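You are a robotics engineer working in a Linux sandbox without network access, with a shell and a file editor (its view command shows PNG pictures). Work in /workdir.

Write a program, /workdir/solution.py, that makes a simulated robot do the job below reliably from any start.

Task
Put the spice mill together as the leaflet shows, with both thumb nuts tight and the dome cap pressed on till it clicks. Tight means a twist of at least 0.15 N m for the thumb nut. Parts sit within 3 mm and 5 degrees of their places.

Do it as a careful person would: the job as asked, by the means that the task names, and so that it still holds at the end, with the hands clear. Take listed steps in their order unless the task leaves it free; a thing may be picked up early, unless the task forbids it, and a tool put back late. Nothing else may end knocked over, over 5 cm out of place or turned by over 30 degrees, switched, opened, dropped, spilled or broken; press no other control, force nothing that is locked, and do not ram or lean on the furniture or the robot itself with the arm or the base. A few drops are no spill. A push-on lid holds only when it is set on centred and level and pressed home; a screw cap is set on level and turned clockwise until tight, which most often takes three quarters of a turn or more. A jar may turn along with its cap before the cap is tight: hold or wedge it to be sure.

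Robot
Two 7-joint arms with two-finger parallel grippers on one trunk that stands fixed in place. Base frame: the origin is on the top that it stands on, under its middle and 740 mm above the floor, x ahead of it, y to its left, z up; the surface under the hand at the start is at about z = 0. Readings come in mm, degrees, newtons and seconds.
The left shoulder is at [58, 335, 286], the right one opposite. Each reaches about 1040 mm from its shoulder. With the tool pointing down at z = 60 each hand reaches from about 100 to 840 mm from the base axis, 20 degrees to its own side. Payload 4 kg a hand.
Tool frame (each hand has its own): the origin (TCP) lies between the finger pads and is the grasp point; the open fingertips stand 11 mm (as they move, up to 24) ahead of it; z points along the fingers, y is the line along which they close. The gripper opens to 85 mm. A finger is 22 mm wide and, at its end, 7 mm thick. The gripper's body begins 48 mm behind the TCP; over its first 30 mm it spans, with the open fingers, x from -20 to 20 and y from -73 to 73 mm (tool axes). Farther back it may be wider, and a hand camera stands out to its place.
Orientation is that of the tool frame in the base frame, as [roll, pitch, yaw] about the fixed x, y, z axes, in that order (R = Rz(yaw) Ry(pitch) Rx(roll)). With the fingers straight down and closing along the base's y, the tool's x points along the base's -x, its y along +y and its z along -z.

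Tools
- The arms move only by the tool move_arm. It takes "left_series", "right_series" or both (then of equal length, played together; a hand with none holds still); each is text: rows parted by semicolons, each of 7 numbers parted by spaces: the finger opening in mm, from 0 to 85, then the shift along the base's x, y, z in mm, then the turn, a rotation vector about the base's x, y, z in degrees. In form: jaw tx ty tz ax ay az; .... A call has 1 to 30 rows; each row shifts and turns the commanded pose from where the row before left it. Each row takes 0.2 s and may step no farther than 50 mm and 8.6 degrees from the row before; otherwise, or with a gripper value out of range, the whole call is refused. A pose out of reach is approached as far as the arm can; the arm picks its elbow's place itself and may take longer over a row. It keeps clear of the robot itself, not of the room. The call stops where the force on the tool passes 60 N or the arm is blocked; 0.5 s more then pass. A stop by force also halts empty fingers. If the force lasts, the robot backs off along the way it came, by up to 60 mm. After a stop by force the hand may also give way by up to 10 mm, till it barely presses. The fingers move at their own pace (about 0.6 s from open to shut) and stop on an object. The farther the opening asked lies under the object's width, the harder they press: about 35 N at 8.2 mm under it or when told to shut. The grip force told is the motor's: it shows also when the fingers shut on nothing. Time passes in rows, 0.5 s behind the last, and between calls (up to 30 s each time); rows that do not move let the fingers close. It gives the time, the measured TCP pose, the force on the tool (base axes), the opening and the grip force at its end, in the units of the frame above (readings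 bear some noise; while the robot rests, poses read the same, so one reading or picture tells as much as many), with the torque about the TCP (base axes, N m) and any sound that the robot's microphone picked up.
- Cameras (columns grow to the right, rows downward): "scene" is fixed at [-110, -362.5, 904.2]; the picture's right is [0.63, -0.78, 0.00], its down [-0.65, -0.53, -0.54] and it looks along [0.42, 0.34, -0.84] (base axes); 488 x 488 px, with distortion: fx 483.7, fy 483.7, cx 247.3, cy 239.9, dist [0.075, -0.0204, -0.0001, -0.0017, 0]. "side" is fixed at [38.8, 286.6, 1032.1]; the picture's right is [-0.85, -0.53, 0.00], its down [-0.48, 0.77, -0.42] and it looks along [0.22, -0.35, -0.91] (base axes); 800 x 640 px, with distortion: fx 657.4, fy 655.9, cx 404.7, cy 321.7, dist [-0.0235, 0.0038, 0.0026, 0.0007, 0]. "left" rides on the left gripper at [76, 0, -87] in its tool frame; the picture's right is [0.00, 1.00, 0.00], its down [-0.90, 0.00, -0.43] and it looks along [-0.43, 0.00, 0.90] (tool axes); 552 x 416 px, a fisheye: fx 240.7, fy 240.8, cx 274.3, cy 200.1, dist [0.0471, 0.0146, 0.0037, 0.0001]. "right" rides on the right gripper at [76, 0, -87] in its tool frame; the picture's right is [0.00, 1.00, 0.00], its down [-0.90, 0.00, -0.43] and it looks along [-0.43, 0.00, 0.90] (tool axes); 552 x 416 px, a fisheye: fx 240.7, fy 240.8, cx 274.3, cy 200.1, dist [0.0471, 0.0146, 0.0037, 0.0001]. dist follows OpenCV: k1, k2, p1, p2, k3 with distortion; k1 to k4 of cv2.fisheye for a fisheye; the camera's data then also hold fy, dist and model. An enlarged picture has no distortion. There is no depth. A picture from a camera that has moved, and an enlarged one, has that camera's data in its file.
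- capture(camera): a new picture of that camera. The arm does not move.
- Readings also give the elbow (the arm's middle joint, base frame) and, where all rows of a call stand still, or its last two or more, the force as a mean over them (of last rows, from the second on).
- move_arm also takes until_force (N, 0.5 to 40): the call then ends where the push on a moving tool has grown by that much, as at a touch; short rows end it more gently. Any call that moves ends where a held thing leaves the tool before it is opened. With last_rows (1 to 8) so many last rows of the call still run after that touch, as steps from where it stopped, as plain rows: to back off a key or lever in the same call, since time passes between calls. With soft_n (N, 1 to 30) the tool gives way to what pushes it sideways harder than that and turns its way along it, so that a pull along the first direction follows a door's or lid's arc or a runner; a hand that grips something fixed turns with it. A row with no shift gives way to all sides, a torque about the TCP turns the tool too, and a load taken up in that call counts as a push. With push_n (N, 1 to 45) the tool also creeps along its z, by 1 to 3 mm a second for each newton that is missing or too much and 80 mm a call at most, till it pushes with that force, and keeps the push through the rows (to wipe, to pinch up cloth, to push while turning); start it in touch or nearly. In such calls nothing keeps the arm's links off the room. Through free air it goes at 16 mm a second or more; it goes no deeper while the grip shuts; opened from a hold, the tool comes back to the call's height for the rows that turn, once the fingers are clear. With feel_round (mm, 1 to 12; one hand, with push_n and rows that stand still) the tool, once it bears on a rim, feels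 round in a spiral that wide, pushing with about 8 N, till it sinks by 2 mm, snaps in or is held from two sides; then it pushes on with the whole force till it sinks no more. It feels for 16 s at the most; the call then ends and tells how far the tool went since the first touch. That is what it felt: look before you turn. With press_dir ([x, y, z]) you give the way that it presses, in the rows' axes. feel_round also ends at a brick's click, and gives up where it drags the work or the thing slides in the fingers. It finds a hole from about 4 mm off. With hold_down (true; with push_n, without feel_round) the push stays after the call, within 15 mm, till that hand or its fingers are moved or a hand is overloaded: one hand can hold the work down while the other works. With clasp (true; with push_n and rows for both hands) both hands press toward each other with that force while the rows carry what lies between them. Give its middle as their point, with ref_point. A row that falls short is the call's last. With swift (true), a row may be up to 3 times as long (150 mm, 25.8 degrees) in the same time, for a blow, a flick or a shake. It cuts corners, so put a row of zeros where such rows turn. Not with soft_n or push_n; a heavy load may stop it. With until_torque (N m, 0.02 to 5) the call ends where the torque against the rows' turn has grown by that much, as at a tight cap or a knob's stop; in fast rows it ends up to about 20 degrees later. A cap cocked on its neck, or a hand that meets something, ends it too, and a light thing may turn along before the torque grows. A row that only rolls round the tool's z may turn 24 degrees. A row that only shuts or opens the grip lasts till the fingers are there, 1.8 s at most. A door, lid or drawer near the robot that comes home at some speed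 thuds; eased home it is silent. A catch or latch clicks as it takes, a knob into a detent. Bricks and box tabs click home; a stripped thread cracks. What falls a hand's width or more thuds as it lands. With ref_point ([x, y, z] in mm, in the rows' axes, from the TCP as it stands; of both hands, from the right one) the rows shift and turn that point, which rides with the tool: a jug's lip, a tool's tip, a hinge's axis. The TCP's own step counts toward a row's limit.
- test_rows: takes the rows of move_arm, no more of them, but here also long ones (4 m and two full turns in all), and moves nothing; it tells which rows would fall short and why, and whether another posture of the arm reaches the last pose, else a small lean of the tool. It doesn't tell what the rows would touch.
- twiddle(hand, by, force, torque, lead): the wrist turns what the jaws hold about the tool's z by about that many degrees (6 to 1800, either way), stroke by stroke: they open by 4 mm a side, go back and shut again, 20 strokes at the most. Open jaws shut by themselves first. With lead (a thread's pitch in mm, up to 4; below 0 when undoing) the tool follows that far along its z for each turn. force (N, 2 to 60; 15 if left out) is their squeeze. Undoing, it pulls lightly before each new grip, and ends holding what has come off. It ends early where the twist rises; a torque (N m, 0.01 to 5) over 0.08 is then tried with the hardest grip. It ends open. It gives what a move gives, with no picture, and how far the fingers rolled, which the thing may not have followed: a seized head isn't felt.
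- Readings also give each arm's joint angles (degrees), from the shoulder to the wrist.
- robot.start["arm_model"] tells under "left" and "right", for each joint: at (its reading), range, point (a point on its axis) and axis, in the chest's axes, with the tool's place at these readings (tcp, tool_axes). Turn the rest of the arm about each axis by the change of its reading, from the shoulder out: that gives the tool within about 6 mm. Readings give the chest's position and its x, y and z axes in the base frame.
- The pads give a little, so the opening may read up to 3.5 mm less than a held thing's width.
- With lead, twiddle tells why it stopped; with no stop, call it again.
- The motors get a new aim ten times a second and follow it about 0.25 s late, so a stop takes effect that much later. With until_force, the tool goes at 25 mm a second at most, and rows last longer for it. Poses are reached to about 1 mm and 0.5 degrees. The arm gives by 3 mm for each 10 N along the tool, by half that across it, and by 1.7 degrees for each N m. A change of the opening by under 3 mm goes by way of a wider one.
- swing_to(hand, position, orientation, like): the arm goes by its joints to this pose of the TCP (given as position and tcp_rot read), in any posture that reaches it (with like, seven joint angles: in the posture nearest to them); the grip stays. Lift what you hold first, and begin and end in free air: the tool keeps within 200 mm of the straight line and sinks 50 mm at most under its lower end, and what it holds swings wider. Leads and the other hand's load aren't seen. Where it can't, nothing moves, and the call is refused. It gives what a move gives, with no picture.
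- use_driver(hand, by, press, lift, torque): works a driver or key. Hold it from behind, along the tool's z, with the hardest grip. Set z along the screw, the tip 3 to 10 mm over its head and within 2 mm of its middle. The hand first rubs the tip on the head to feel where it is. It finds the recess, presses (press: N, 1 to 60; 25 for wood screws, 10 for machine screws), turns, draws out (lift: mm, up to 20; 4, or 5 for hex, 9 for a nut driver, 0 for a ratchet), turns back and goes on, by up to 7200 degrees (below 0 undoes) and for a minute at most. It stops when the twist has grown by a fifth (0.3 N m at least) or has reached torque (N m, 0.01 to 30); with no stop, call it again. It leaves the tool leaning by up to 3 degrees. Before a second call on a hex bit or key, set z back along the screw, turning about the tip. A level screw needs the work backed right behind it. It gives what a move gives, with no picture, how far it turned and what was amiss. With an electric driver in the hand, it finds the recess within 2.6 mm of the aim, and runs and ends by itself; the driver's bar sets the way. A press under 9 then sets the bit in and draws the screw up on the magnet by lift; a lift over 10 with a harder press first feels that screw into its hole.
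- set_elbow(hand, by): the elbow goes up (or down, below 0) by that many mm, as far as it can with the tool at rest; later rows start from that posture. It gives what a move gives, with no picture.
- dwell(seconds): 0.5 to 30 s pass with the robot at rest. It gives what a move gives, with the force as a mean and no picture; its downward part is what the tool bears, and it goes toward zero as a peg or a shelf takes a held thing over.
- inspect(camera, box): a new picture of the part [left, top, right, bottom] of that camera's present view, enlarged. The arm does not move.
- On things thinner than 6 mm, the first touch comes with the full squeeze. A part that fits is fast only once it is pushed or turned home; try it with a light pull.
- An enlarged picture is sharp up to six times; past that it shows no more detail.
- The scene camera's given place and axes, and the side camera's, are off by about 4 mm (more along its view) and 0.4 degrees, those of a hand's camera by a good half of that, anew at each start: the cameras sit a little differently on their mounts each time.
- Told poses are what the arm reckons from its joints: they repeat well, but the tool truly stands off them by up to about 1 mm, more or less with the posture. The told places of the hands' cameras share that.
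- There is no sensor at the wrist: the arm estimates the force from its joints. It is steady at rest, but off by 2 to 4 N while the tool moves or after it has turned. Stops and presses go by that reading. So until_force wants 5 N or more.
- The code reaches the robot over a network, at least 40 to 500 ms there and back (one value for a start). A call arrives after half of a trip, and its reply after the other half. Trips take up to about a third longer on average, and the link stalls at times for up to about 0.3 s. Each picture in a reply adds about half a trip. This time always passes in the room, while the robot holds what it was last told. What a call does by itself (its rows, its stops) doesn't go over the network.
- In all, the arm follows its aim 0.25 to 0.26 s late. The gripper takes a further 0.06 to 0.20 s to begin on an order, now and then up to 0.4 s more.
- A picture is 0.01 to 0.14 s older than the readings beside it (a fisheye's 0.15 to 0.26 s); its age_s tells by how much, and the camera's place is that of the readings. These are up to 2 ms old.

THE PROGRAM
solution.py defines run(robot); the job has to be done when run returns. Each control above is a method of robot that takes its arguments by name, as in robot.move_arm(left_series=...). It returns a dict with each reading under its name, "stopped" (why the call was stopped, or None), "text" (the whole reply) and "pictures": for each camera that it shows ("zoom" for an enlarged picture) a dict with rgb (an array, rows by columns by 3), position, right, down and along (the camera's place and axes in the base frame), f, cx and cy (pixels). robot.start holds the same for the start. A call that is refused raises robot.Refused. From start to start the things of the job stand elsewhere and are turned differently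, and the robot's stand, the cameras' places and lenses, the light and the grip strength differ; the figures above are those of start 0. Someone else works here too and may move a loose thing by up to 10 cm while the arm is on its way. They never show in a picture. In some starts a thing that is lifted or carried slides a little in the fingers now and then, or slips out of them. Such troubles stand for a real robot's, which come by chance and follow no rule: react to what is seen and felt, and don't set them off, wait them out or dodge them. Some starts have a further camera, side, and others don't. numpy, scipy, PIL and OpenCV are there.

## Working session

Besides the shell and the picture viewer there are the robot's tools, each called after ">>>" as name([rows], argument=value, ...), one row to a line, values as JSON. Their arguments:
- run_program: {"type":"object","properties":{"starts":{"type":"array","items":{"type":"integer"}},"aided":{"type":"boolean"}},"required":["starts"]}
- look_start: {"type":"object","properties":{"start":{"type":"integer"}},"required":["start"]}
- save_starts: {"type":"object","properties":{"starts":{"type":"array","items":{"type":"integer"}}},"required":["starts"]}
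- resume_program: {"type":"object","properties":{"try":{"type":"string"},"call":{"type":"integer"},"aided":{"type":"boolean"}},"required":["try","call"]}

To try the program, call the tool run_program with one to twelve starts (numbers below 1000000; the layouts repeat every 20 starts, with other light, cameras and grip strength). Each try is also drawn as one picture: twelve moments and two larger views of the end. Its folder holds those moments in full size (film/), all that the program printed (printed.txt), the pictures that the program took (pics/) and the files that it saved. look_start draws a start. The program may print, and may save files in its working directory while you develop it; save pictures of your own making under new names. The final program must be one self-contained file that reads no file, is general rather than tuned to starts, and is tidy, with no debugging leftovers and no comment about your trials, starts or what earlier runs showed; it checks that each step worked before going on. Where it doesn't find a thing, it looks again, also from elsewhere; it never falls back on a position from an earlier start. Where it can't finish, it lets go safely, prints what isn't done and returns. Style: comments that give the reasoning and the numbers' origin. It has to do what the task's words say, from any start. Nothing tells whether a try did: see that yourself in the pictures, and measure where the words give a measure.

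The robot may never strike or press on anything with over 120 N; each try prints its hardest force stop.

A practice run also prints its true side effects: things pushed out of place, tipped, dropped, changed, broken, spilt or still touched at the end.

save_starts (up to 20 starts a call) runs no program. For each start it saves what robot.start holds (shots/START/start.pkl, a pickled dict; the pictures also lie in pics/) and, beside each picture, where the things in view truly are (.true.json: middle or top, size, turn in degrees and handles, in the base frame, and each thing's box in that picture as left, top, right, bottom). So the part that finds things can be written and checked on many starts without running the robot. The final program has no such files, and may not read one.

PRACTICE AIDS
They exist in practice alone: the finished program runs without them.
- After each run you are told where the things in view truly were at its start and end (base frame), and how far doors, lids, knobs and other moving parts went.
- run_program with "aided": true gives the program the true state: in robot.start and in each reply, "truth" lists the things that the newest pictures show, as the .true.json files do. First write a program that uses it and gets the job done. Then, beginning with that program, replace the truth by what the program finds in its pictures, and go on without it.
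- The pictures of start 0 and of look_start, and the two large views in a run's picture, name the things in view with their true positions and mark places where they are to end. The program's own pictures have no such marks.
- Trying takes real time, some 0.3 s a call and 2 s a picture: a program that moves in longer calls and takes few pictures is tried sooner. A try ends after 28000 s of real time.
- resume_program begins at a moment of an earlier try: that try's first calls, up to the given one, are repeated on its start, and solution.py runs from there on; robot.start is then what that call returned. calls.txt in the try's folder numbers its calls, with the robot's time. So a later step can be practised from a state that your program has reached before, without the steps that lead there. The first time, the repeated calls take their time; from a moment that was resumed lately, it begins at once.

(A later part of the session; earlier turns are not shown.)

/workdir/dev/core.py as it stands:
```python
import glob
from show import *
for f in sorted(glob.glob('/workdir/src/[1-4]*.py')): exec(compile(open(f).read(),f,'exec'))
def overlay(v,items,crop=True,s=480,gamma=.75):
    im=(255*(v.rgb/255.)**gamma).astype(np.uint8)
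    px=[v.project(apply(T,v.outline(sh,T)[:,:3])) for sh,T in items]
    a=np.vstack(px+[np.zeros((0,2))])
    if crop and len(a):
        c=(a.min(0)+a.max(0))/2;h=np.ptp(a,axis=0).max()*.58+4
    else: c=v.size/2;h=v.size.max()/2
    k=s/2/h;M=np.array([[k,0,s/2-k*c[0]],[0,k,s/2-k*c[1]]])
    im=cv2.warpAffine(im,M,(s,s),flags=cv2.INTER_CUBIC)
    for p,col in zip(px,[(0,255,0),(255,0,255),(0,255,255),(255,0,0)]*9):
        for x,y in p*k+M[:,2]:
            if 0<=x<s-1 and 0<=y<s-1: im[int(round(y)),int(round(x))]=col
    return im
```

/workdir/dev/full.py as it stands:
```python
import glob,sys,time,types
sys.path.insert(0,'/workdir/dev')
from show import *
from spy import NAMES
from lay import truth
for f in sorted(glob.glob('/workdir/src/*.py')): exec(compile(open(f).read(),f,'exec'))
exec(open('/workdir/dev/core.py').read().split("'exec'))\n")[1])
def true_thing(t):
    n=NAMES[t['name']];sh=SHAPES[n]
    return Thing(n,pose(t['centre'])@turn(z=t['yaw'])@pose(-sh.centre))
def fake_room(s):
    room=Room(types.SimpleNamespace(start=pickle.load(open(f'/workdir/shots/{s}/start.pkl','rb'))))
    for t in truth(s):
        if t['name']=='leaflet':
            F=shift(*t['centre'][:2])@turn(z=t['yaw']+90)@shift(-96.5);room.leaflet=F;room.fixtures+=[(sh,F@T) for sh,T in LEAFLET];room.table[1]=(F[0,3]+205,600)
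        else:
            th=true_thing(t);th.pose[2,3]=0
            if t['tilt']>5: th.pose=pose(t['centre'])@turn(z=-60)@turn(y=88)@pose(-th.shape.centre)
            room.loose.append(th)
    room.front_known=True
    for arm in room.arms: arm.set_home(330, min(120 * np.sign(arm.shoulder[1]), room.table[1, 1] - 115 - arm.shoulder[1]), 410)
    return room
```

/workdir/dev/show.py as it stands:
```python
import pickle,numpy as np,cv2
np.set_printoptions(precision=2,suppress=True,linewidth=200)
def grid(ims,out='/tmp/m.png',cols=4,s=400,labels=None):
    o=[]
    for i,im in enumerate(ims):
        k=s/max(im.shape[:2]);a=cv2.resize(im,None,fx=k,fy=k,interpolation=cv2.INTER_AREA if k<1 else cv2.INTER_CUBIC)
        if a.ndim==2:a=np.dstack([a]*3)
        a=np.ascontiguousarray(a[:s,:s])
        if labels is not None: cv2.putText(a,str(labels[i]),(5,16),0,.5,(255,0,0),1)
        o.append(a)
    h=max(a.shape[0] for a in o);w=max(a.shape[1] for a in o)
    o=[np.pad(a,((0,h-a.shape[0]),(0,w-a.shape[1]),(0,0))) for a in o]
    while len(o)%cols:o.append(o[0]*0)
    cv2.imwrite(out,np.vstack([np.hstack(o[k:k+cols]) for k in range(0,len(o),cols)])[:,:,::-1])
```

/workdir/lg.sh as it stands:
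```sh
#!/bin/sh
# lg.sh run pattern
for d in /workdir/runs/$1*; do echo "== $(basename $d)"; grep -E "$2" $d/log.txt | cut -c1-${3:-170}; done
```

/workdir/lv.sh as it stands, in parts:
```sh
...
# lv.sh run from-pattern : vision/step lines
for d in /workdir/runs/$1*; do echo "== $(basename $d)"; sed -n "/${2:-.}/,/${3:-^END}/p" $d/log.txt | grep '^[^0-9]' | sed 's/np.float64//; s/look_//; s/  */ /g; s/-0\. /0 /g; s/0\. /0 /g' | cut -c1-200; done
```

```bash
cd /workdir && cat dev/harness.py; cat dev/rec.py; cat dev/st.py; ls runs/033_start19 runs/033_start0; tail -5 runs/033_start0/printed.txt; tail -3 runs/033_start0/calls.txt
```

```text
from spy import *
import traceback,sys
def wrap(G):
    real=G['run'];S={};REC=[]
    norm=np.linalg.norm
    def shape_name(sh):
        for n,s in G['SHAPES'].items():
            if s is sh: return n
        for n in('SQUARE','TRUNK','COLUMN'):
            if G.get(n) is sh: return n
        for k,(s,_) in enumerate(G['LEAFLET']):
            if s is sh: return ('LEAFLET',k)
        if len(sh.solids)>10: return ('hand',int(round(2*(sh.solids[5].mid[1]-sh.solids[5].half[1]))))
    def true_of(name,p):
        tr=[x for x in (S['robot'].truth or []) if NAMES.get(x['name'])==name]
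        if not tr: return ''
        t=min(tr,key=lambda x:norm(x['centre']-p));return f"err{np.round(p-t['centre'],1)} yaw{t['yaw']:.0f} tilt{t['tilt']}"
    V=G['View'];init=V.__init__
    def vinit(s,picture,*a,**k):
        init(s,picture,*a,**k);s.n=S['robot'].n;s.k=len(S['robot'].pics)-1
    V.__init__=vinit
    def vrec(v): return dict(n=v.n,k=v.k,lens={a:b for a,b in v.lens.items() if a!='rgb'},camera=v.camera,tone=v.table_tone,screens=[(shape_name(s),T) for s,T in v.screens])
    def patch(name,after=None,before=None):
        if name not in G: return
        f=G[name]
        def g(*a,**k):
            if before: before(*a,**k)
            t=time.process_time();r=f(*a,**k)
            if after: after(r,time.process_time()-t,sys._getframe(1).f_code.co_name,*a,**k)
            return r
        G[name]=g
    def a_fit(r,dt,who,sights,T,frame,spread,reach):
        if who in('recognise','calibrate') or who=='look_in_hand' and r[1]<0.6 and S.get('lih')==S['robot'].n: return
        if who=='look_in_hand': S['lih']=S['robot'].n
        sh=sights[0][1];n=shape_name(sh);D=G['inverse'](frame)@r[0]@G['inverse'](T)@frame
        log('  FIT',who,n,len(sights),'%.2f'%r[1],D[:3,3],np.round(G['rotation_vector'](D),1),true_of(n,G['apply'](r[0],sh.centre)))
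        REC.append(dict(f='fit',who=who,name=n,views=[vrec(v) for v,_ in sights],T=T,frame=frame,spread=list(spread),reach=reach,r=r,truth=S['robot'].truth))
    def a_rec(r,dt,who,view,name,poses,reach,*a,**k):
        if who=='identify': return
        log('  REC',who,name,'%.2f'%r[0],(r[1]-poses[0])[:3,3],true_of(name,G['apply'](r[1],G['SHAPES'][name].centre)))
        REC.append(dict(f='rec',who=who,name=name,views=[vrec(view)],poses=poses,reach=reach,r=(r[1],r[0]),truth=S['robot'].truth))
    def a_id(r,dt,who,view,names,spot,reach,*a):
        log('  ID',spot[:2],reach,*a,round(r[0],2),r[1],r[1] and round(G['tilt_of'](r[2])),'%.1fs'%dt,r[1] and true_of(r[1],G['apply'](r[2],G['SHAPES'][r[1]].centre)))
        REC.append(dict(f='id',who=who,name=r[1],names=names,views=[vrec(view)],spot=spot,reach=reach,r=(r[2],r[0]),truth=S['robot'].truth))
    patch('fit',a_fit);patch('recognise',a_rec);patch('identify',a_id)
    patch('plan_pick',lambda r,dt,who,room,th,*a:log('  PLAN',th.name,th.middle,r and (r.arm.side,round(r.cost,1),'tilt',round(180-G['tilt_of'](r.tool)),'grip',r.grip.cost),'%.1fs'%dt))
    def a_ff(r,dt,who,room,views):
        t=[x for x in (S['robot'].start.get('truth') or []) if x['name']=='leaflet']
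        log('  LEAFLET',G['apply'](room.leaflet,[96.5,0,0])[:2],'%.1f'%G['heading'](room.leaflet[:3,0]),t and (t[0]['centre'][:2],t[0]['yaw']+90),room.table.ravel())
        REC.append(dict(f='ff',who=who,name=None,views=[vrec(v) for v in views],truth=S['robot'].truth))
    patch('find_furniture',a_ff)
    patch('square_yaw',lambda r,*a:log('  SQUARE',r))
    for n in('set_down','recover','survey','feel_onto','clear_front'):
        patch(n,before=lambda *a,n=n,**k:log('>',n,*[x for x in a if isinstance(x,(str,float))]))
    for k,(w,f,*args) in enumerate(G['STEPS']):
        def g(*a,f=f,w=w,k=k):
            S[k]=S.get(k,0)+1;S['k']=k
            if S[k]>3 or S['robot'].n>900: raise RuntimeError('dev stop')
            log('STEP',w,time.strftime('%H:%M'),'call',S['robot'].n,'cpu %.0f'%time.process_time(),'t%.0f'%S['robot'].last['t']);save_state(a[0],k);return f(*a)
        G['STEPS'][k]=(w,g,*args)
    def th(t): return t and dict(t.__dict__,shape=None)
    def unth(d):
        if d:
            t=G['Thing'](d['name'],d['pose']);t.__dict__.update(d,shape=t.shape);return t
    STATES={}
    def save_state(room,k):
        import copy
        STATES[S['robot'].n]=copy.deepcopy(dict(k=k,room={a:b for a,b in room.__dict__.items() if a not in('arms','fixtures','loose','fitted','robot')},
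          fixtures=[(shape_name(s),T) for s,T in room.fixtures],loose=[th(t) for t in room.loose],fitted=[th(t) for t in room.fitted],
          arms=[dict(a.__dict__,robot=None,load=th(a.load),last_seen=None,lens=dict(a.lens,rgb=np.shape(a.lens['rgb']))) for a in room.arms]))
    def load_state(robot,d):
        room=object.__new__(G['Room']);room.__dict__.update(d['room'])
        room.fixtures=[(G['LEAFLET'][n[1]][0] if isinstance(n,tuple) else G[n],T) for n,T in d['fixtures']]
        room.loose=[unth(t) for t in d['loose']];room.fitted=[unth(t) for t in d['fitted']];room.arms=[]
        for a in d['arms']:
            arm=object.__new__(G['Arm']);arm.__dict__.update(a,robot=robot,load=unth(a['load']),last_seen=room.last_seen,lens=dict(a['lens'],rgb=np.zeros(a['lens']['rgb'],np.uint8)));arm.read(robot.start);room.arms.append(arm)
        return room
    def pr(*a):
        log('PRINT',*a);print(*a)
        if 'slipped' in a[0]: S[S['k']]-=1
    tw=G['Arm'].twiddle
    def tw2(arm,*a,**k):
        r=tw(arm,*a,**k)
        if S['robot'].truth and (r<1e9 or a[0]<100):
            S['robot'].capture(camera=arm.side);log('  NUT',[(t['centre'],t['yaw']) for t in S['robot'].truth if 'box' in t['name'] or 'nut' in t['name'] and t['centre'][2]>100])
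        return r
    G['Arm'].twiddle=tw2
    G['print']=pr
    def run(robot):
        S['robot']=Spy(robot)
        try:
            if robot.start['t']>1:
                run_,call,*rest=open('/workdir/dev/resume.txt').read().split();S['robot'].n=int(call)
                d=pickle.load(open(f'/workdir/runs/{run_}/S.pkl','rb'))[int(call)];room=load_state(S['robot'],d)
                if rest and rest[0].endswith('.py'): exec(open(rest[0]).read(),dict(G,room=room,robot=S['robot'],log=log,true_of=true_of))
                else: G['do_steps'](room,G['STEPS'][d['k']:d['k']+int(rest[0]) if rest else None])
            else: real(S['robot'])
        except Exception: log('CRASH',traceback.format_exc())
        if S['robot'].truth:
            tr={}
            for c in S['robot'].start['pictures']:
                if c in('scene','side'): S['robot'].capture(camera=c);tr.update({(t['name'],tuple(t['centre'])):t for t in S['robot'].truth})
            b=[t for t in tr.values() if t['name']=='wooden mill box'][0];B=G['inverse'](G['shift'](*b['centre'][:2])@G['turn'](z=b['yaw']))
            log('FINAL',[(NAMES.get(t['name']),[round(v) for v in G['apply'](B,t['centre'])],round(G['wrap'](t['yaw']-b['yaw'])),t['tilt']) for t in tr.values() if NAMES.get(t['name']) not in(None,'box','holder')])
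        log('END cpu %.0f'%time.process_time())
        pickle.dump(REC,open('R.pkl','wb'));pickle.dump(STATES,open('S.pkl','wb'))
    return run
from full import *
import os,re,json
def pics_of(run):
    return [f for f in sorted(glob.glob(f'/workdir/runs/{run}/pics/*.png'),key=lambda f:int(os.path.basename(f).split('_')[0])) if not os.path.basename(f).startswith('000')]
def shape_of(n):
    if isinstance(n,tuple): return LEAFLET[n[1]][0] if n[0]=='LEAFLET' else hand_shape(n[1])
    return SHAPES[n] if n in SHAPES else globals()[n]
def records(run):
    R=pickle.load(open(f'/workdir/runs/{run}/R.pkl','rb'));P=pics_of(run)
    for r in R:
        r['run']=run
        for v in r['views']: v['file']=P[v['k']] if v['k']<len(P) else None
    return R
def view_of(v):
    return View(dict(v['lens'],rgb=cv2.imread(v['file'])[:,:,::-1]),v['camera'],[(shape_of(n),T) for n,T in v['screens'] if n],v['tone'])
if __name__=='__main__':
    run=sys.argv[1];R=records(run);ims=[];lab=[]
    calls=[int(l.split()[0]) for l in open(f'/workdir/runs/{run}/log.txt') if re.match(r'\d+ (inspect|capture)',l)];P=pics_of(run)
    for a in sys.argv[2:]:
        n=int(a.rstrip('fr'));rs=[r for r in R if r['views'][0]['n']==n and r['name']]
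        if rs and a[-1]!='r':
            r=max(rs,key=lambda r:(len(r['views']),r['r'][1]));ims.append(overlay(view_of(r['views'][0]),[(shape_of(r['name']),r['r'][0])],crop=a[-1]!='f'));lab.append(f"{n} {r['who']} {r['name']} {r['r'][1]:.2f}")
        else: ims.append(cv2.imread(P[calls.index(n)])[:,:,::-1]);lab.append(n)
    grid(ims,s=480,labels=lab,cols=min(4,len(ims)) if len(ims)!=6 else 3)
from rec import *
def room_at(run,call):
    d=pickle.load(open(f'/workdir/runs/{run}/S.pkl','rb'))[call]
    def unth(d):
        if d:
            t=Thing(d['name'],d['pose']);t.__dict__.update(d,shape=t.shape);return t
    room=object.__new__(Room);room.__dict__.update(d['room']);room.fixtures=[(shape_of(n),T) for n,T in d['fixtures']]
    room.loose=[unth(t) for t in d['loose']];room.fitted=[unth(t) for t in d['fitted']];room.arms=[]
    for a in d['arms']:
        arm=object.__new__(Arm);arm.__dict__.update(a,load=unth(a['load']));room.arms.append(arm)
    return room
runs/033_start0:
calls.txt
film
film.png
log.txt
pics
printed.txt
solution.py

runs/033_start19:
R.pkl
S.pkl
calls.txt
film
film.png
log.txt
pics
printed.txt
solution.py
38 72.9 s inspect
39 75.8 s inspect
40 81.3 s move_arm
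```

```bash
cd /workdir && ./lg.sh 033 "PRINT|Error|NUT|STEP" 150 | head -230
```

```text
== 033_start0
STEP get ready 02:58 call 0 cpu 0 t0
STEP look over the table 02:59 call 20 cpu 2 t37
== 033_start10
STEP get ready 02:58 call 0 cpu 0 t0
STEP look over the table 02:59 call 20 cpu 2 t40
== 033_start16
STEP get ready 02:59 call 0 cpu 0 t0
STEP look over the table 03:03 call 20 cpu 19 t56
== 033_start18
STEP get ready 02:59 call 0 cpu 0 t0
STEP look over the table 03:00 call 20 cpu 2 t41
== 033_start19
STEP get ready 02:59 call 0 cpu 0 t0
STEP look over the table 03:00 call 20 cpu 2 t45
STEP put the drawer in 03:21 call 132 cpu 105 t421
STEP push the drawer home 03:24 call 175 cpu 111 t538
STEP fit the grinding ring 03:24 call 186 cpu 112 t574
STEP fit the spindle 03:26 call 208 cpu 114 t628
STEP fit the hopper 03:27 call 234 cpu 118 t698
STEP fit the bridge 03:29 call 261 cpu 120 t781
STEP put the first thumb nut on 03:33 call 321 cpu 128 t942
STEP tighten the first thumb nut 03:35 call 342 cpu 129 t991
  NUT [([360.0, -4.0, 62.0], -75.0), ([349.0, 36.0, 121.0], 43.0)]
  NUT [([360.0, -4.0, 62.0], -75.0), ([349.0, 36.0, 121.0], 23.0)]
  NUT [([360.0, -4.0, 62.0], -75.0), ([349.0, 36.0, 121.0], 20.0)]
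STEP put the second thumb nut on 03:41 call 375 cpu 131 t1264
STEP tighten the second thumb nut 03:42 call 396 cpu 132 t1313
  NUT [([361.0, -5.0, 62.0], -74.0), ([372.0, -46.0, 121.0], -112.0), ([349.0, 35.0, 121.0], 21.0)]
  NUT [([361.0, -5.0, 62.0], -74.0), ([372.0, -46.0, 121.0], -126.0), ([349.0, 35.0, 121.0], 21.0)]
  NUT [([361.0, -5.0, 62.0], -76.0), ([371.0, -46.0, 121.0], -129.0), ([350.0, 36.0, 121.0], 20.0)]
STEP fit the collar 03:49 call 428 cpu 134 t1565
PRINT Trying to fit the collar: the collar is nowhere to be seen.
STEP fit the collar 03:53 call 511 cpu 152 t1759
PRINT Trying to fit the collar: the collar is nowhere to be seen.
STEP fit the collar 03:57 call 601 cpu 177 t1979
PRINT Trying to fit the collar: the collar is nowhere to be seen.
    do_steps(Room(robot), STEPS)
    if S[k]>3 or S['robot'].n>900: raise RuntimeError('dev stop')
RuntimeError: dev stop
== 033_start2
STEP get ready 02:58 call 0 cpu 0 t0
STEP look over the table 02:59 call 20 cpu 2 t38
== 033_start3
STEP get ready 02:59 call 0 cpu 0 t0
STEP look over the table 03:00 call 20 cpu 2 t39
STEP put the drawer in 03:18 call 66 cpu 103 t232
STEP push the drawer home 03:20 call 99 cpu 106 t315
STEP fit the grinding ring 03:20 call 109 cpu 107 t342
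STEP fit the spindle 03:22 call 151 cpu 111 t442
STEP fit the hopper 03:23 call 174 cpu 113 t497
PRINT Trying to fit the hopper: the hopper isn't where it was.
STEP fit the hopper 03:25 call 202 cpu 116 t578
STEP fit the bridge 03:27 call 230 cpu 118 t650
STEP put the first thumb nut on 03:28 call 253 cpu 120 t703
STEP tighten the first thumb nut 03:29 call 275 cpu 122 t748
  NUT [([226.0, 65.0, 62.0], 109.0), ([240.0, 26.0, 121.0], 75.0)]
  NUT [([226.0, 65.0, 62.0], 109.0), ([240.0, 26.0, 121.0], 67.0)]
  NUT [([226.0, 65.0, 62.0], 109.0), ([240.0, 26.0, 121.0], 67.0)]
STEP put the second thumb nut on 03:36 call 308 cpu 124 t1005
STEP tighten the second thumb nut 03:37 call 332 cpu 125 t1061
  NUT [([226.0, 67.0, 62.0], 110.0), ([212.0, 106.0, 121.0], -151.0), ([240.0, 27.0, 121.0], 67.0)]
  NUT [([226.0, 67.0, 62.0], 109.0), ([212.0, 106.0, 121.0], -158.0), ([240.0, 27.0, 121.0], 67.0)]
  NUT [([226.0, 67.0, 62.0], 109.0), ([212.0, 106.0, 121.0], -159.0), ([240.0, 27.0, 121.0], 67.0)]
STEP fit the collar 03:44 call 368 cpu 127 t1320
STEP fit the crank 03:45 call 391 cpu 128 t1368
STEP put the dome cap on 03:47 call 421 cpu 131 t1442
STEP press the dome cap home 03:48 call 446 cpu 132 t1496
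PRINT The mill is put together.
== 033_start4
STEP get ready 02:59 call 0 cpu 0 t0
STEP look over the table 03:00 call 20 cpu 2 t37
STEP put the drawer in 03:18 call 67 cpu 97 t264
STEP push the drawer home 03:20 call 110 cpu 103 t372
STEP fit the grinding ring 03:20 call 122 cpu 104 t404
STEP fit the spindle 03:22 call 145 cpu 106 t454
STEP fit the hopper 03:25 call 192 cpu 114 t588
STEP fit the bridge 03:26 call 216 cpu 116 t648
STEP put the first thumb nut on 03:27 call 242 cpu 118 t707
STEP tighten the first thumb nut 03:29 call 265 cpu 120 t758
  NUT [([334.0, -25.0, 62.0], -71.0), ([320.0, 15.0, 121.0], 118.0)]
  NUT [([334.0, -25.0, 62.0], -71.0), ([320.0, 15.0, 121.0], 116.0)]
  NUT [([334.0, -25.0, 62.0], -71.0), ([320.0, 15.0, 121.0], 113.0)]
STEP put the second thumb nut on 03:36 call 296 cpu 121 t1004
STEP tighten the second thumb nut 03:37 call 322 cpu 123 t1064
  NUT [([335.0, -26.0, 62.0], -70.0), ([320.0, 13.0, 121.0], 114.0), ([349.0, -66.0, 121.0], 3.0)]
  NUT [([335.0, -26.0, 62.0], -70.0), ([320.0, 13.0, 121.0], 114.0), ([349.0, -66.0, 121.0], -15.0)]
  NUT [([335.0, -26.0, 62.0], -70.0), ([320.0, 13.0, 121.0], 114.0), ([349.0, -66.0, 121.0], -16.0)]
STEP fit the collar 03:43 call 351 cpu 125 t1296
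STEP fit the crank 03:44 call 374 cpu 126 t1345
STEP put the dome cap on 03:46 call 401 cpu 131 t1406
PRINT Trying to put the dome cap on: the left hand met something on its way.
STEP put the dome cap on 03:46 call 407 cpu 135 t1428
STEP press the dome cap home 03:49 call 452 cpu 142 t1531
PRINT The mill is put together.
== 033_start5
STEP get ready 02:59 call 0 cpu 0 t0
STEP look over the table 03:03 call 20 cpu 15 t40
STEP put the drawer in 03:18 call 57 cpu 98 t206
STEP push the drawer home 03:19 call 89 cpu 101 t292
STEP fit the grinding ring 03:20 call 97 cpu 102 t312
STEP fit the spindle 03:21 call 119 cpu 104 t360
STEP fit the hopper 03:22 call 143 cpu 106 t419
STEP fit the bridge 03:24 call 170 cpu 108 t497
STEP put the first thumb nut on 03:27 call 223 cpu 110 t603
PRINT Trying to put the first thumb nut on: the nut isn't where it was.
STEP put the first thumb nut on 03:27 call 232 cpu 111 t638
STEP tighten the first thumb nut 03:29 call 254 cpu 113 t684
  NUT [([191.0, 106.0, 62.0], -15.0), ([150.0, 117.0, 121.0], -131.0)]
  NUT [([191.0, 106.0, 62.0], -15.0), ([150.0, 117.0, 121.0], -142.0)]
  NUT [([191.0, 106.0, 62.0], -15.0), ([150.0, 117.0, 121.0], -142.0)]
STEP put the second thumb nut on 03:36 call 287 cpu 114 t935
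STEP tighten the second thumb nut 03:37 call 315 cpu 116 t998
  NUT [([193.0, 107.0, 62.0], -14.0), ([152.0, 117.0, 121.0], -141.0), ([234.0, 96.0, 121.0], 18.0)]
  NUT [([193.0, 107.0, 62.0], -14.0), ([152.0, 117.0, 121.0], -141.0), ([234.0, 96.0, 121.0], 8.0)]
  NUT [([193.0, 107.0, 62.0], -14.0), ([152.0, 117.0, 121.0], -141.0), ([234.0, 96.0, 121.0], 8.0)]
STEP fit the collar 03:43 call 346 cpu 118 t1242
STEP fit the crank 03:45 call 373 cpu 120 t1309
STEP put the dome cap on 03:46 call 399 cpu 122 t1371
STEP press the dome cap home 03:48 call 426 cpu 124 t1437
PRINT The mill is put together.
== 033_start6
STEP get ready 02:58 call 0 cpu 0 t0
STEP look over the table 02:59 call 20 cpu 2 t39
STEP put the drawer in 03:09 call 50 cpu 43 t109
STEP push the drawer home 03:18 call 93 cpu 95 t280
STEP fit the grinding ring 03:19 call 105 cpu 96 t316
STEP fit the spindle 03:22 call 150 cpu 101 t444
STEP fit the hopper 03:23 call 173 cpu 102 t501
PRINT Trying to fit the hopper: the hopper slipped out of the fingers.
STEP fit the hopper 03:23 call 184 cpu 103 t531
STEP fit the bridge 03:25 call 211 cpu 105 t598
STEP put the first thumb nut on 03:27 call 236 cpu 108 t658
STEP tighten the first thumb nut 03:28 call 259 cpu 109 t710
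  NUT [([349.0, -44.0, 62.0], 33.0), ([314.0, -67.0, 121.0], -3.0)]
  NUT [([352.0, -47.0, 62.0], 26.0), ([314.0, -66.0, 121.0], -27.0)]
  NUT [([353.0, -50.0, 62.0], 22.0), ([314.0, -66.0, 121.0], -32.0)]
PRINT Trying to tighten the first thumb nut: the box isn't where it was.
STEP tighten the first thumb nut 03:35 call 290 cpu 111 t963
  NUT [([353.0, -51.0, 62.0], 21.0), ([313.0, -65.0, 121.0], -33.0)]
  NUT [([355.0, -54.0, 62.0], 14.0), ([314.0, -64.0, 121.0], -42.0)]
  NUT [([356.0, -58.0, 62.0], 7.0), ([315.0, -63.0, 121.0], -47.0)]
STEP put the second thumb nut on 03:37 call 307 cpu 113 t1025
STEP tighten the second thumb nut 03:38 call 332 cpu 114 t1084
  NUT [([357.0, -58.0, 62.0], 7.0), ([316.0, -63.0, 121.0], -47.0), ([399.0, -53.0, 121.0], -30.0)]
  NUT [([357.0, -58.0, 62.0], 7.0), ([316.0, -63.0, 121.0], -47.0), ([399.0, -53.0, 121.0], -47.0)]
  NUT [([357.0, -58.0, 62.0], 7.0), ([316.0, -63.0, 121.0], -47.0), ([399.0, -53.0, 121.0], -49.0)]
STEP fit the collar 03:45 call 361 cpu 116 t1318
STEP fit the crank 03:46 call 384 cpu 117 t1368
STEP put the dome cap on 03:47 call 411 cpu 120 t1430
STEP press the dome cap home 03:49 call 439 cpu 122 t1483
PRINT The mill is put together.
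== 033_start8
STEP get ready 02:59 call 0 cpu 0 t0
STEP look over the table 03:03 call 20 cpu 14 t41
STEP put the drawer in 03:18 call 63 cpu 95 t231
STEP push the drawer home 03:21 call 119 cpu 102 t384
STEP fit the grinding ring 03:21 call 132 cpu 103 t423
STEP fit the spindle 03:22 call 154 cpu 104 t471
STEP fit the hopper 03:24 call 184 cpu 106 t533
STEP fit the bridge 03:26 call 211 cpu 108 t610
STEP put the first thumb nut on 03:27 call 236 cpu 110 t673
STEP tighten the first thumb nut 03:28 call 259 cpu 112 t716
  NUT [([299.0, -31.0, 62.0], 94.0), ([302.0, -73.0, 121.0], -141.0)]
  NUT [([299.0, -31.0, 62.0], 94.0), ([302.0, -73.0, 121.0], -145.0)]
  NUT [([299.0, -31.0, 62.0], 94.0), ([302.0, -73.0, 121.0], -146.0)]
STEP put the second thumb nut on 03:36 call 292 cpu 113 t981
STEP tighten the second thumb nut 03:37 call 317 cpu 115 t1039
  NUT [([299.0, -30.0, 62.0], 94.0), ([297.0, 12.0, 121.0], -165.0), ([302.0, -72.0, 121.0], -146.0)]
  NUT [([299.0, -30.0, 62.0], 94.0), ([297.0, 12.0, 121.0], -168.0), ([302.0, -72.0, 121.0], -146.0)]
  NUT [([299.0, -30.0, 62.0], 94.0), ([297.0, 12.0, 121.0], -169.0), ([302.0, -72.0, 121.0], -146.0)]
STEP fit the collar 03:44 call 350 cpu 116 t1302
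STEP fit the crank 03:45 call 376 cpu 118 t1365
STEP put the dome cap on 03:47 call 405 cpu 121 t1439
PRINT Trying to put the dome cap on: the cap isn't where it was.
STEP put the dome cap on 03:47 call 412 cpu 121 t1462
STEP press the dome cap home 03:49 call 437 cpu 123 t1517
PRINT The mill is put together.
== 033_start9
STEP get ready 02:59 call 0 cpu 0 t0
STEP look over the table 03:03 call 20 cpu 15 t57
```

```bash
cd /workdir && grep -E "  ID |STEP|^> " runs/033_start19/log.txt | sed 's/np.float64//; s/  */ /g' | cut -c1-150 | awk 'NR<=110'
```

```text
STEP get ready 02:59 call 0 cpu 0 t0
STEP look over the table 03:00 call 20 cpu 2 t45
 ID [365. 20.] 85.0 False 1.0 box 0 0.4s err[ 0.7 1.2 -0. ] yaw-98 tilt0
 ID [218.75 55. ] 52.5 False 0.95 crank 0 16.3s err[0.3 0.3 0.1] yaw-73 tilt0
 ID [462.5 5. ] 62.5 False 0.93 bridge 0 1.2s err[ 1.1 1.6 -0.4] yaw88 tilt0
 ID [ 212.5 -102.5] 20.0 False 0.51 collar 0 1.8s err[1.5 0.7 0.1] yaw-32 tilt0
 ID [393.75 153.75] 43.75 False 0.89 holder 0 0.2s err[-0.2 1.4 0. ] yaw-90 tilt0
 ID [475. 115.] 20.0 False 0.66 spindle 0 8.4s err[0.1 1.9 0. ] yaw152 tilt0
 ID [ 377.5 -186.25] 71.25 False 0.73 drawer 0 0.7s err[ 2.1 2. -0.3] yaw-159 tilt0
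 ID [127.5 8.75] 36.25 False 0.78 ring 0 14.0s err[1. 0.3 0.1] yaw141 tilt0
 ID [ 188.75 -153.75] 21.25 False 0.76 cap 0 0.4s err[ 1.6 0. -0.5] yaw31 tilt0
 ID [217.5 -98.75] 20.0 True 0.52 collar 0 1.6s err[0.5 0.3 0.1] yaw-32 tilt0
 ID [ 208.75 -258.75] 26.25 False 0.85 nut 0 0.8s err[1.7 1. 0.1] yaw33 tilt0
 ID [260. 282.5] 47.5 False 0.86 hopper 0 0.2s err[ 0.2 -0.5 0.6] yaw-175 tilt0
 ID [126.25 116.25] 23.75 False 0.45 collar 0 0.3s err[-94.8 198. 0.1] yaw-32 tilt0
 ID [177.5 303.75] 22.5 False 0.1 collar 0 0.4s err[-39. 403.9 0.1] yaw-32 tilt0
 ID [ 395. -310.] 22.5 False 0.81 nut 0 0.3s err[0.9 0.4 0.1] yaw-152 tilt0
 ID [211.25 -85. ] 20.0 False 0.44 collar 0 0.2s err[ 0.3 -1.2 0.1] yaw-32 tilt0
 ID [230. -98.75] 20.0 False 0.44 collar 0 0.2s err[0.1 1.4 0.1] yaw-32 tilt0
 ID [158.75 72.5 ] 21.25 False 0.1 collar 0 0.2s err[-68.4 174.2 0.1] yaw-32 tilt0
 ID [96.25 10. ] 22.5 False 0.1 collar 0 0.2s err[-117.7 100.5 0.1] yaw-32 tilt0
 ID [ -1.25 346.25] 18.75 False 0.36 collar 0 0.2s err[-214.8 429. 0.1] yaw-32 tilt0
 ID [-56.25 415. ] 17.5 False 0.27 collar 0 0.2s err[-286.8 506.2 0.1] yaw-32 tilt0
 ID [166.25 272.5 ] 23.75 False 0.27 collar 0 0.2s err[-58.7 373. 0.1] yaw-32 tilt0
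 ID [228.75 -98.75] 18.75 False 0.43 collar 0 0.2s err[-1.9 2. 0.1] yaw-32 tilt0
 ID [233.75 176.25] 21.25 False 0.1 collar 0 0.2s err[ 5.8 278.7 0.1] yaw-32 tilt0
 ID [-51.25 175. ] 21.25 False 0.1 collar 0 0.2s err[-265.4 274.3 0.1] yaw-32 tilt0
 ID [-62.5 77.5] 40.0 False 0.21 collar 0 0.2s err[-267.6 133.2 0.1] yaw-32 tilt0
 ID [141.25 62.5 ] 25.0 False 0.1 collar 0 0.2s err[-72.9 169.1 0.1] yaw-32 tilt0
 ID [ 5. 307.5] 25.0 False 0.22 collar 0 0.2s err[-214.5 395. 0.1] yaw-32 tilt0
 ID [ 10. 173.75] 28.75 False 0.32 collar 0 0.2s err[-213. 278.7 0.1] yaw-32 tilt0
 ID [138.75 418.75] 23.75 False 0.1 collar 0 0.1s err[-75.1 521.3 0.1] yaw-32 tilt0
 ID [218.75 386.25] 23.75 False 0.1 collar 0 0.1s err[ 5.1 487.2 0.1] yaw-32 tilt0
 ID [ 81.25 137.5 ] 28.75 False 0.33 collar 0 0.2s err[-132.9 245.2 0.1] yaw-32 tilt0
 ID [221.25 -98.75] 18.75 False 0.43 collar 0 0.2s err[-0.4 1.5 0.1] yaw-32 tilt0
 ID [ 38.75 -40. ] 18.75 False 0.2 collar 0 0.2s err[-192.8 58.7 0.1] yaw-32 tilt0
 ID [231.25 230. ] 21.25 False 0.1 collar 0 0.1s err[ 1.8 331. 0.1] yaw-32 tilt0
 ID [-13.75 86.25] 18.75 False 0.1 collar 0 0.2s err[-231.3 192.3 0.1] yaw-32 tilt0
 ID [ -61.25 -105. ] 20.0 False 0.15 collar 0 0.2s err[-264.7 -3.9 0.1] yaw-32 tilt0
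 ID [ 0. 173.75] 22.5 False 0.1 collar 0 0.1s err[-214.2 275.9 0.1] yaw-32 tilt0
 ID [ 63.75 391.25] 28.75 False 0.17 collar 0 0.2s err[-161.9 485.1 0.1] yaw-32 tilt0
 ID [113.75 301.25] 21.25 False 0.15 collar 0 0.2s err[-106. 397.6 0.1] yaw-32 tilt0
 ID [ 36.25 477.5 ] 22.5 False 0.1 collar 0 0.1s err[-188.6 579.3 0.1] yaw-32 tilt0
 ID [172.5 235. ] 22.5 False 0.1 collar 0 0.1s err[-41.9 325.5 0.1] yaw-32 tilt0
 ID [192.5 270. ] 22.5 False 0.1 collar 0 0.1s err[-21.1 359.6 0.1] yaw-32 tilt0
 ID [-50. 406.25] 25.0 False 0.1 collar 0 0.2s err[-279.6 508.9 0.1] yaw-32 tilt0
 ID [218.75 276.25] 21.25 False 0.1 collar 0 0.2s err[ -6.8 379.2 0.1] yaw-32 tilt0
 ID [-58.75 276.25] 21.25 False 0.1 collar 0 0.2s err[-298.3 374.4 0.1] yaw-32 tilt0
 ID [216.25 461.25] 23.75 False 0.25 collar 0 0.2s err[-11.8 553.8 0.1] yaw-32 tilt0
 ID [ 48.75 560. ] 25.0 False 0.1 collar 0 0.1s err[-178.7 645.9 0.1] yaw-32 tilt0
STEP put the drawer in 03:21 call 132 cpu 105 t421
> clear_front
STEP push the drawer home 03:24 call 175 cpu 111 t538
STEP fit the grinding ring 03:24 call 186 cpu 112 t574
> feel_onto
STEP fit the spindle 03:26 call 208 cpu 114 t628
> feel_onto
STEP fit the hopper 03:27 call 234 cpu 118 t698
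> feel_onto
STEP fit the bridge 03:29 call 261 cpu 120 t781
> set_down
> survey bridge
 ID [ 408.75 -178.75] 56.25 True 0.93 bridge 0 0.6s err[ 0.4 0.5 -0.4] yaw120 tilt0
 ID [205. -97.5] 25.0 True 0.54 collar 0 0.4s err[ 0.9 -0.8 0.1] yaw-34 tilt0
> feel_onto
STEP put the first thumb nut on 03:33 call 321 cpu 128 t942
> feel_onto
STEP tighten the first thumb nut 03:35 call 342 cpu 129 t991
STEP put the second thumb nut on 03:41 call 375 cpu 131 t1264
> feel_onto
STEP tighten the second thumb nut 03:42 call 396 cpu 132 t1313
STEP fit the collar 03:49 call 428 cpu 134 t1565
> survey collar
 ID [ 213.75 -100. ] 22.5 True 0.49 collar 0 0.4s err[1.8 1.1 0.1] yaw-34 tilt0
 ID [218.75 -96.25] 18.75 True 0.44 collar 0 0.4s err[ 0.5 -0.8 0.1] yaw-34 tilt0
 ID [266.25 86.25] 21.25 True 0.1 collar 0 0.4s err[ 36.5 192.8 0.1] yaw-34 tilt0
 ID [ 22.5 -53.75] 21.25 True 0.1 collar 0 0.3s err[-196.2 51.3 0.1] yaw-34 tilt0
 ID [248.75 408.75] 18.75 True 0.1 collar 0 0.3s err[ 22.7 522.3 0.1] yaw-34 tilt0
 ID [202.5 225. ] 20.0 True 0.1 collar 0 0.4s err[-24.4 331.7 0.1] yaw-34 tilt0
 ID [276.25 460. ] 18.75 True 0.1 collar 0 0.3s err[ 59. 568.3 0.1] yaw-34 tilt0
 ID [270. 185.] 27.5 True 0.34 collar 0 0.4s err[ 56.5 288.3 0.1] yaw-34 tilt0
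 ID [12.5 70. ] 35.0 True 0.1 collar 0 0.4s err[-240.3 188.3 0.1] yaw-34 tilt0
 ID [ 67.5 392.5] 32.5 True 0.1 collar 0 0.4s err[-166.4 466.8 0.1] yaw-34 tilt0
 ID [ 42.5 501.25] 23.75 True 0.1 collar 0 0.4s err[-183. 604.3 0.1] yaw-34 tilt0
 ID [178.75 256.25] 21.25 True 0.1 collar 0 0.4s err[-35.7 348.5 0.1] yaw-34 tilt0
 ID [188.75 437.5 ] 21.25 True 0.1 collar 0 0.3s err[-26.7 543.3 0.1] yaw-34 tilt0
 ID [ 50. 193.75] 21.25 True 0.1 collar 0 0.4s err[-173.9 287.3 0.1] yaw-34 tilt0
 ID [ 66.25 551.25] 21.25 True 0.1 collar 0 0.4s err[-162.1 644.6 0.1] yaw-34 tilt0
 ID [68.75 86.25] 31.25 True 0.33 collar 0 0.5s err[-153.3 193.1 0.1] yaw-34 tilt0
 ID [203.75 328.75] 18.75 True 0.1 collar 0 0.3s err[-13.2 435.3 0.1] yaw-34 tilt0
 ID [245. 367.5] 22.5 True 0.1 collar 0 0.4s err[ 13.9 473.3 0.1] yaw-34 tilt0
 ID [ -1.25 228.75] 21.25 True 0.28 collar 0 0.5s err[-213.7 331.1 0.1] yaw-34 tilt0
 ID [156.25 305. ] 21.25 True 0.1 collar 0 0.4s err[-69. 409.9 0.1] yaw-34 tilt0
 ID [ 66.25 393.75] 33.75 True 0.2 collar 0 0.5s err[-182.6 482.2 0.1] yaw-34 tilt0
 ID [ 1.25 535. ] 25.0 True 0.1 collar 0 0.4s err[-222.7 639.1 0.1] yaw-34 tilt0
 ID [137.5 291.25] 22.5 True 0.1 collar 0 0.4s err[-74.8 383.4 0.1] yaw-34 tilt0
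 ID [148.75 203.75] 23.75 True 0.1 collar 0 0.4s err[-66.2 296.9 0.1] yaw-34 tilt0
 ID [116.25 302.5 ] 21.25 True 0.28 collar 94 0.4s err[-108.2 393.5 -2. ] yaw-34 tilt0
 ID [ 15. 427.5] 22.5 True 0.1 collar 0 0.4s err[-206.7 535. 0.1] yaw-34 tilt0
 ID [152.5 187.5] 20.0 True 0.1 collar 0 0.4s err[-61.2 279.1 0.1] yaw-34 tilt0
 ID [127.5 243.75] 21.25 True 0.1 collar 0 0.4s err[-86. 338.7 0.1] yaw-34 tilt0
 ID [117.5 305. ] 22.5 True 0.23 collar 89 0.5s err[-108.1 393.1 -2. ] yaw-34 tilt0
 ID [ 81.25 461.25] 21.25 True 0.1 collar 0 0.4s err[-144.1 564.3 0.1] yaw-34 tilt0
 ID [215. 216.25] 22.5 True 0.1 collar 0 0.4s err[ 1.7 308.4 0.1] yaw-34 tilt0
 ID [ 53.75 462.5 ] 17.5 True 0.1 collar 0 0.4s err[-165. 569.8 0.1] yaw-34 tilt0
 ID [125. 430.] 20.0 True 0.1 collar 0 0.4s err[-91.2 536.3 0.1] yaw-34 tilt0
 ID [-15. 191.25] 21.25 True 0.32 collar 0 0.4s err[-231.7 294.5 0.1] yaw-34 tilt0
> recover
STEP fit the collar 03:53 call 511 cpu 152 t1759
 ID [360.38 -4.24] 70 True 0.1 collar 0 0.7s err[121.3 121.8 5.3] yaw-34 tilt0
```

```bash
cd /workdir && sed -n '/STEP tighten the first/,/STEP put the second/p' runs/033_start6/log.txt | grep -v -E "^[0-9]+ (inspect|capture)" | sed 's/| q.*//' | cut -c1-330
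```

```text
STEP tighten the first thumb nut 03:28 call 259 cpu 109 t710
260 mo r until_force=12.0 t714 318.9,-111.4,178.5 179.9,-0.4,62.7 F-0.8,1.9,-0.4 Mz0.12 w85.1/0  
  REC look_down_at box 1.15 [-0.2  0.1 -0. ] err[-0.3  0.1  0.1] yaw33 tilt0
262 mo r until_force=12.0 t718 315.5,-66.8,169 179.9,-0.4,63.1 F-0.5,-4,1 Mz0.01 w33.6/0  
  FIT look_again_at box 1 0.97 [0.24 0.   0.  ] [-0. -0.  0.] err[-0.   0.1  0.1] yaw33 tilt0
  FIT look_again_at box 2 0.96 [-0.08 -0.   -0.01] [-0. -0. -0.] err[-0.1  0.1  0.1] yaw33 tilt0
264 mo r until_force=9.0 t722 316.4,-67.2,144.2 179.9,-0.4,63.1 F1.5,2.4,0.6 Mz-0.02 w33.6/0  
265 tw r by=1800 torque=0.22 lead=0.8 t788 314.8,-66.9,141.6 -179.5,0.4,-176.5 F-6.3,0.5,1.8 Mz0.25 w36.1/0 fingers rolled: 960.0 / strokes: 6 
266 mo r  t790 314.4,-66.8,166.9 -179.6,0.4,-176.5 F-4.6,-0.3,2.9 Mz0.08 w32.8/0  
267 mo r  t792 315.1,-67.2,270.8 -179.6,0.5,-176.5 F-5,1,2.2 Mz0.1 w32.8/0  
268 sw r  t802 390.5,-449.5,409.6 -180,0.2,-19.9 F1.4,2.8,-1.3 Mz-0.1 w32.8/0  
269 mo r  t808 315.9,-66.8,199.1 -179.8,0.2,63.2 F0.5,2,0.5 Mz-0.13 w32.8/0  
270 mo r until_force=12.0 t810 316.1,-66.9,169 -179.8,0.2,63.2 F-0.5,-0.5,1.1 Mz0.18 w32.8/0  
  FIT look_again_at box 1 0.93 [-0.51 -0.11 -0.  ] [-0. -0.  0.] err[-0.6 -0.1  0.1] yaw33 tilt0
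272 mo r until_force=9.0 t813 315.2,-67.5,143.6 -179.8,0.2,63.2 F0.6,0.7,0.7 Mz-0.02 w32.8/0  
273 tw r by=1800 torque=0.22 lead=0.8 t880 313.1,-66.8,141.5 179.7,-0.4,172.9 F-5.8,-1.5,2.3 Mz0.07 w35.3/0 fingers rolled: 970.0 / strokes: 6 
274 mo r  t883 312.8,-67,166.7 179.6,-0.3,172.9 F-5.3,-2.3,0.9 Mz0.11 w33.3/0  
275 mo r  t884 313,-67.2,269.8 179.5,-0.2,172.8 F-4.1,-0.2,2.5 Mz0.06 w33.3/0  
276 sw r  t894 390.2,-450.3,409.8 -179.7,0,-20.2 F2.7,1.1,-2.6 Mz-0.17 w33.3/0  
277 mo r  t900 314.8,-66.7,199 179.9,0.1,63.2 F-0.1,0.3,0.7 Mz-0.13 w33.3/0  
278 mo r until_force=12.0 t902 314.7,-67,168.7 179.9,0.1,63.2 F0.9,-1.5,-0.5 Mz0.08 w33.3/0  
  FIT look_again_at box 1 0.94 [-0.91 -0.05 -0.  ] [-0.  -0.  -0.4] err[ 0.5 -0.1  0.1] yaw33 tilt0
280 mo r until_force=9.0 t906 314,-67.1,143.7 179.9,0.1,62.7 F0.5,1,-1.1 Mz0 w33.3/0  
281 tw r by=1800 torque=0.22 lead=0.8 t935 313.7,-66.9,143.3 179.7,0.2,15.4 F1.4,1.3,-0.5 Mz-0.09 w35.6/0 fingers rolled: 279.0 / strokes: 4 / stopped: the twist at the wrist rose to the torque asked for 
  NUT [([349.0, -44.0, 62.0], 33.0), ([314.0, -67.0, 121.0], -3.0)]
283 tw r by=25 torque=0.45 lead=0.8 force=60 t943 313.7,-67,143.3 179.7,0.1,-9.1 F-0.1,2.2,-1.6 Mz-0.08 w34.4/0 fingers rolled: 25.0 / strokes: 1 
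  NUT [([352.0, -47.0, 62.0], 26.0), ([314.0, -66.0, 121.0], -27.0)]
285 tw r by=90 torque=0.22 lead=0.8 force=60 t956 314.3,-66,143.7 179.9,0,-9.5 F1.5,0.5,-2.9 Mz-0.1 w34.4/0 fingers rolled: 1.0 / strokes: 2 / stopped: the twist at the wrist rose to the torque asked for 
  NUT [([353.0, -50.0, 62.0], 22.0), ([314.0, -66.0, 121.0], -32.0)]
287 mo r  t959 313.8,-66.1,168.5 -180,-0.1,-9.5 F-0.3,0.6,-2 Mz-0.04 w33.3/0  
  FIT look_again_at box 1 0.30 [-1.03 -0.59 -0.  ] [-0.   0.  -2.7] err[-4.5  5.3  0.1] yaw22 tilt0
  FIT look_again_at box 1 0.49 [0.36 2.   0.  ] [ 0.   0.  -0.9] err[11.5  4.6  0.1] yaw22 tilt0
  FIT look_again_at box 1 0.29 [-1.94 -0.03  0.  ] [-0.  -0.  -1.5] err[ 9.  -3.6  0.1] yaw22 tilt0
  FIT look_again_at box 1 0.35 [-1.24  0.13  0.  ] [ 0.  -0.  -1.8] err[ 3.8 -3.3  0.1] yaw22 tilt0
PRINT Trying to tighten the first thumb nut: the box isn't where it was.
> recover
289 mo r  t961 313.8,-66.2,168.2 -180,0,-9.5 F-0.7,0.7,-1.3 Mz-0.04 w37.2/0  
290 mo r  t963 314,-66,219.9 -180,-0.1,-9.5 F0,1,-2.5 Mz-0.14 w37.2/0  
STEP tighten the first thumb nut 03:35 call 290 cpu 111 t963
291 mo r until_force=12.0 t970 349.9,-44.1,339.8 -179.7,-0.1,29.9 F1.1,0.9,-0.3 Mz0.11 w85.1/0  
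  REC follow_box box 0.95 [ 3.2  -1.02  0.  ] err[ 0.5 -0.2  0.1] yaw22 tilt0
  REC follow_box box 0.49 [ 1.41 -1.86 -0.  ] err[22.5 -1.1  0.1] yaw22 tilt0
  REC follow_box box 0.42 [-2.85 -1.14  0.  ] err[12.3 11.6  0.1] yaw22 tilt0
  REC follow_box box 0.99 [ 3.18 -1.    0.  ] err[ 0.5 -0.2  0.1] yaw22 tilt0
  REC follow_box box 0.51 [ 2.88  1.86 -0.  ] err[-5.7  2.7  0.1] yaw22 tilt0
  REC follow_box box 0.43 [-0.52 -5.54  0.  ] err[14.7  1.2  0.1] yaw22 tilt0
293 mo r  t974 308.1,-109.5,198.7 -179.9,0.2,51.8 F-1.1,1.8,1.4 Mz0.07 w85.1/0  
294 mo r until_force=12.0 t976 308.3,-109.3,177.9 -180,0.1,51.8 F-0.3,-0.9,1.4 Mz0.13 w85.1/0  
  REC look_down_at box 1.13 [-0.83 -0.   -0.  ] err[-0.3 -0.2  0.1] yaw22 tilt0
296 mo r until_force=12.0 t979 313.8,-65.9,168.7 -180,0.1,52.2 F0.1,-1,-0.2 Mz-0.12 w32.8/0  
  FIT look_again_at box 1 0.98 [ 0.01 -0.15 -0.  ] [-0. -0. -0.] err[-0.3 -0.4  0.1] yaw22 tilt0
  FIT look_again_at box 2 0.97 [-0.    0.06 -0.05] [-0. -0.  0.] err[-0.3 -0.3  0. ] yaw22 tilt0
298 mo r until_force=9.0 t983 313.3,-65.8,143.9 -180,0.1,52.2 F1.5,-0.3,0.2 Mz0.11 w32.5/0  
299 tw r by=1800 torque=0.22 lead=0.8 t995 313.7,-65.4,144.1 180,0,35.2 F1.6,0.8,-0.2 Mz0.03 w36.4/0 fingers rolled: 16.0 / strokes: 2 / stopped: the twist at the wrist rose to the torque asked for 
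  NUT [([353.0, -51.0, 62.0], 21.0), ([313.0, -65.0, 121.0], -33.0)]
301 tw r by=25 torque=0.45 lead=0.8 force=60 t1010 313.2,-65,144.3 -179.8,-0.2,24 F2,0.7,0.4 Mz0.09 w34.4/0 fingers rolled: 1.0 / strokes: 2 / stopped: the twist at the wrist rose to the torque asked for 
  NUT [([355.0, -54.0, 62.0], 14.0), ([314.0, -64.0, 121.0], -42.0)]
303 tw r by=90 torque=0.22 lead=0.8 force=60 t1023 313.2,-64.3,143.9 -179.8,-0.3,22.3 F0.7,-0.3,-1.4 Mz0.04 w34.4/0 fingers rolled: 1.0 / strokes: 2 / stopped: the twist at the wrist rose to the torque asked for 
  NUT [([356.0, -58.0, 62.0], 7.0), ([315.0, -63.0, 121.0], -47.0)]
305 mo r  t1025 313,-64.6,169.3 -179.8,-0.4,22.3 F-0.4,1.4,-3 Mz0.02 w33.3/0  
  FIT look_again_at box 1 0.18 [ 0.86 -0.63 -0.  ] [ 0.   0.  -1.9] err[-2.4  7.1  0. ] yaw7 tilt0
  FIT look_again_at box 1 0.84 [1.36 1.39 0.  ] [-0.   0.  -4.6] err[ 0.2 -0.2  0. ] yaw7 tilt0
  FIT look_again_at box 1 0.11 [-0.51 -0.09  0.  ] [-0.  -0.   1.7] err[-13.3  22.1   0. ] yaw7 tilt0
  FIT look_again_at box 1 0.15 [-1.67 -1.11 -0.  ] [0.  0.  0.1] err[-8.1 21.3  0. ] yaw7 tilt0
  FIT shows_seated nut 1 0.99 [ 0.01  0.07 -0.29] [-0.1  0.4 -0. ] err[-0.5 -0.5 -0.3] yaw-47 tilt0
STEP put the second thumb nut on 03:37 call 307 cpu 113 t1025
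```

```bash
cd /workdir && sed -n '/STEP fit the collar/,/> recover/p' runs/033_start19/log.txt | head -24 | sed 's/| q.*//' | cut -c1-150; cd dev; cat full.py | head -60
```

```text
STEP fit the collar 03:49 call 428 cpu 134 t1565
> survey collar
429 mo l  t1573 330.3,0.3,319.9 179.9,-0.1,-59.9 F2.1,1.7,0.6 Mz0.02 w85.1/0  
430 capture {'camera': 'left'}
431 inspect {'camera': 'left', 'box': [319, 79, 411, 171]}
  ID [ 213.75 -100.  ] 22.5 True 0.49 collar 0 0.4s err[1.8 1.1 0.1] yaw-34 tilt0
432 mo l  t1578 214.3,-99.9,219.8 179.9,-0.1,-59.9 F3,0.7,1.1 Mz-0.02 w85.1/0  
433 capture {'camera': 'left'}
434 inspect {'camera': 'left', 'box': [223, 110, 315, 202]}
  ID [218.75 -96.25] 18.75 True 0.44 collar 0 0.4s err[ 0.5 -0.8  0.1] yaw-34 tilt0
435 inspect {'camera': 'left', 'box': [142, 208, 234, 300]}
  ID [266.25  86.25] 21.25 True 0.1 collar 0 0.4s err[ 36.5 192.8   0.1] yaw-34 tilt0
436 inspect {'camera': 'left', 'box': [320, 207, 412, 299]}
  ID [ 22.5  -53.75] 21.25 True 0.1 collar 0 0.3s err[-196.2   51.3    0.1] yaw-34 tilt0
437 mo l  t1588 389.5,271.5,219.9 -180,0,-0.1 F2.1,0.3,-0.1 Mz-0.11 w85.1/0  
438 capture {'camera': 'left'}
439 inspect {'camera': 'left', 'box': [144, 209, 236, 301]}
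  ID [248.75 408.75] 18.75 True 0.1 collar 0 0.3s err[ 22.7 522.3   0.1] yaw-34 tilt0
440 mo l  t1596 60.5,86.8,219.9 -179.8,-0.1,-90 F2.6,0.5,-1 Mz0.05 w85.1/0  
441 capture {'camera': 'left'}
442 inspect {'camera': 'left', 'box': [141, 207, 233, 299]}
  ID [202.5 225. ] 20.0 True 0.1 collar 0 0.4s err[-24.4 331.7   0.1] yaw-34 tilt0
443 mo l  t1604 415.3,324.5,220 179.7,-0.1,-0.4 F0.8,0.6,-0.7 Mz-0.13 w85.1/0  
444 capture {'camera': 'left'}
import glob,sys,time,types
sys.path.insert(0,'/workdir/dev')
from show import *
from spy import NAMES
from lay import truth
for f in sorted(glob.glob('/workdir/src/*.py')): exec(compile(open(f).read(),f,'exec'))
exec(open('/workdir/dev/core.py').read().split("'exec'))\n")[1])
def true_thing(t):
    n=NAMES[t['name']];sh=SHAPES[n]
    return Thing(n,pose(t['centre'])@turn(z=t['yaw'])@pose(-sh.centre))
def fake_room(s):
    room=Room(types.SimpleNamespace(start=pickle.load(open(f'/workdir/shots/{s}/start.pkl','rb'))))
    for t in truth(s):
        if t['name']=='leaflet':
            F=shift(*t['centre'][:2])@turn(z=t['yaw']+90)@shift(-96.5);room.leaflet=F;room.fixtures+=[(sh,F@T) for sh,T in LEAFLET];room.table[1]=(F[0,3]+205,600)
        else:
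            th=true_thing(t);th.pose[2,3]=0
            if t['tilt']>5: th.pose=pose(t['centre'])@turn(z=-60)@turn(y=88)@pose(-th.shape.centre)
            room.loose.append(th)
    room.front_known=True
    for arm in room.arms: arm.set_home(330, min(120 * np.sign(arm.shoulder[1]), room.table[1, 1] - 115 - arm.shoulder[1]), 410)
    return room
```

```bash
cd /workdir/dev; python rec.py 033_start19 430r 431 434 433r 431r 434r 438r 441r
```

```text
(no output)
```

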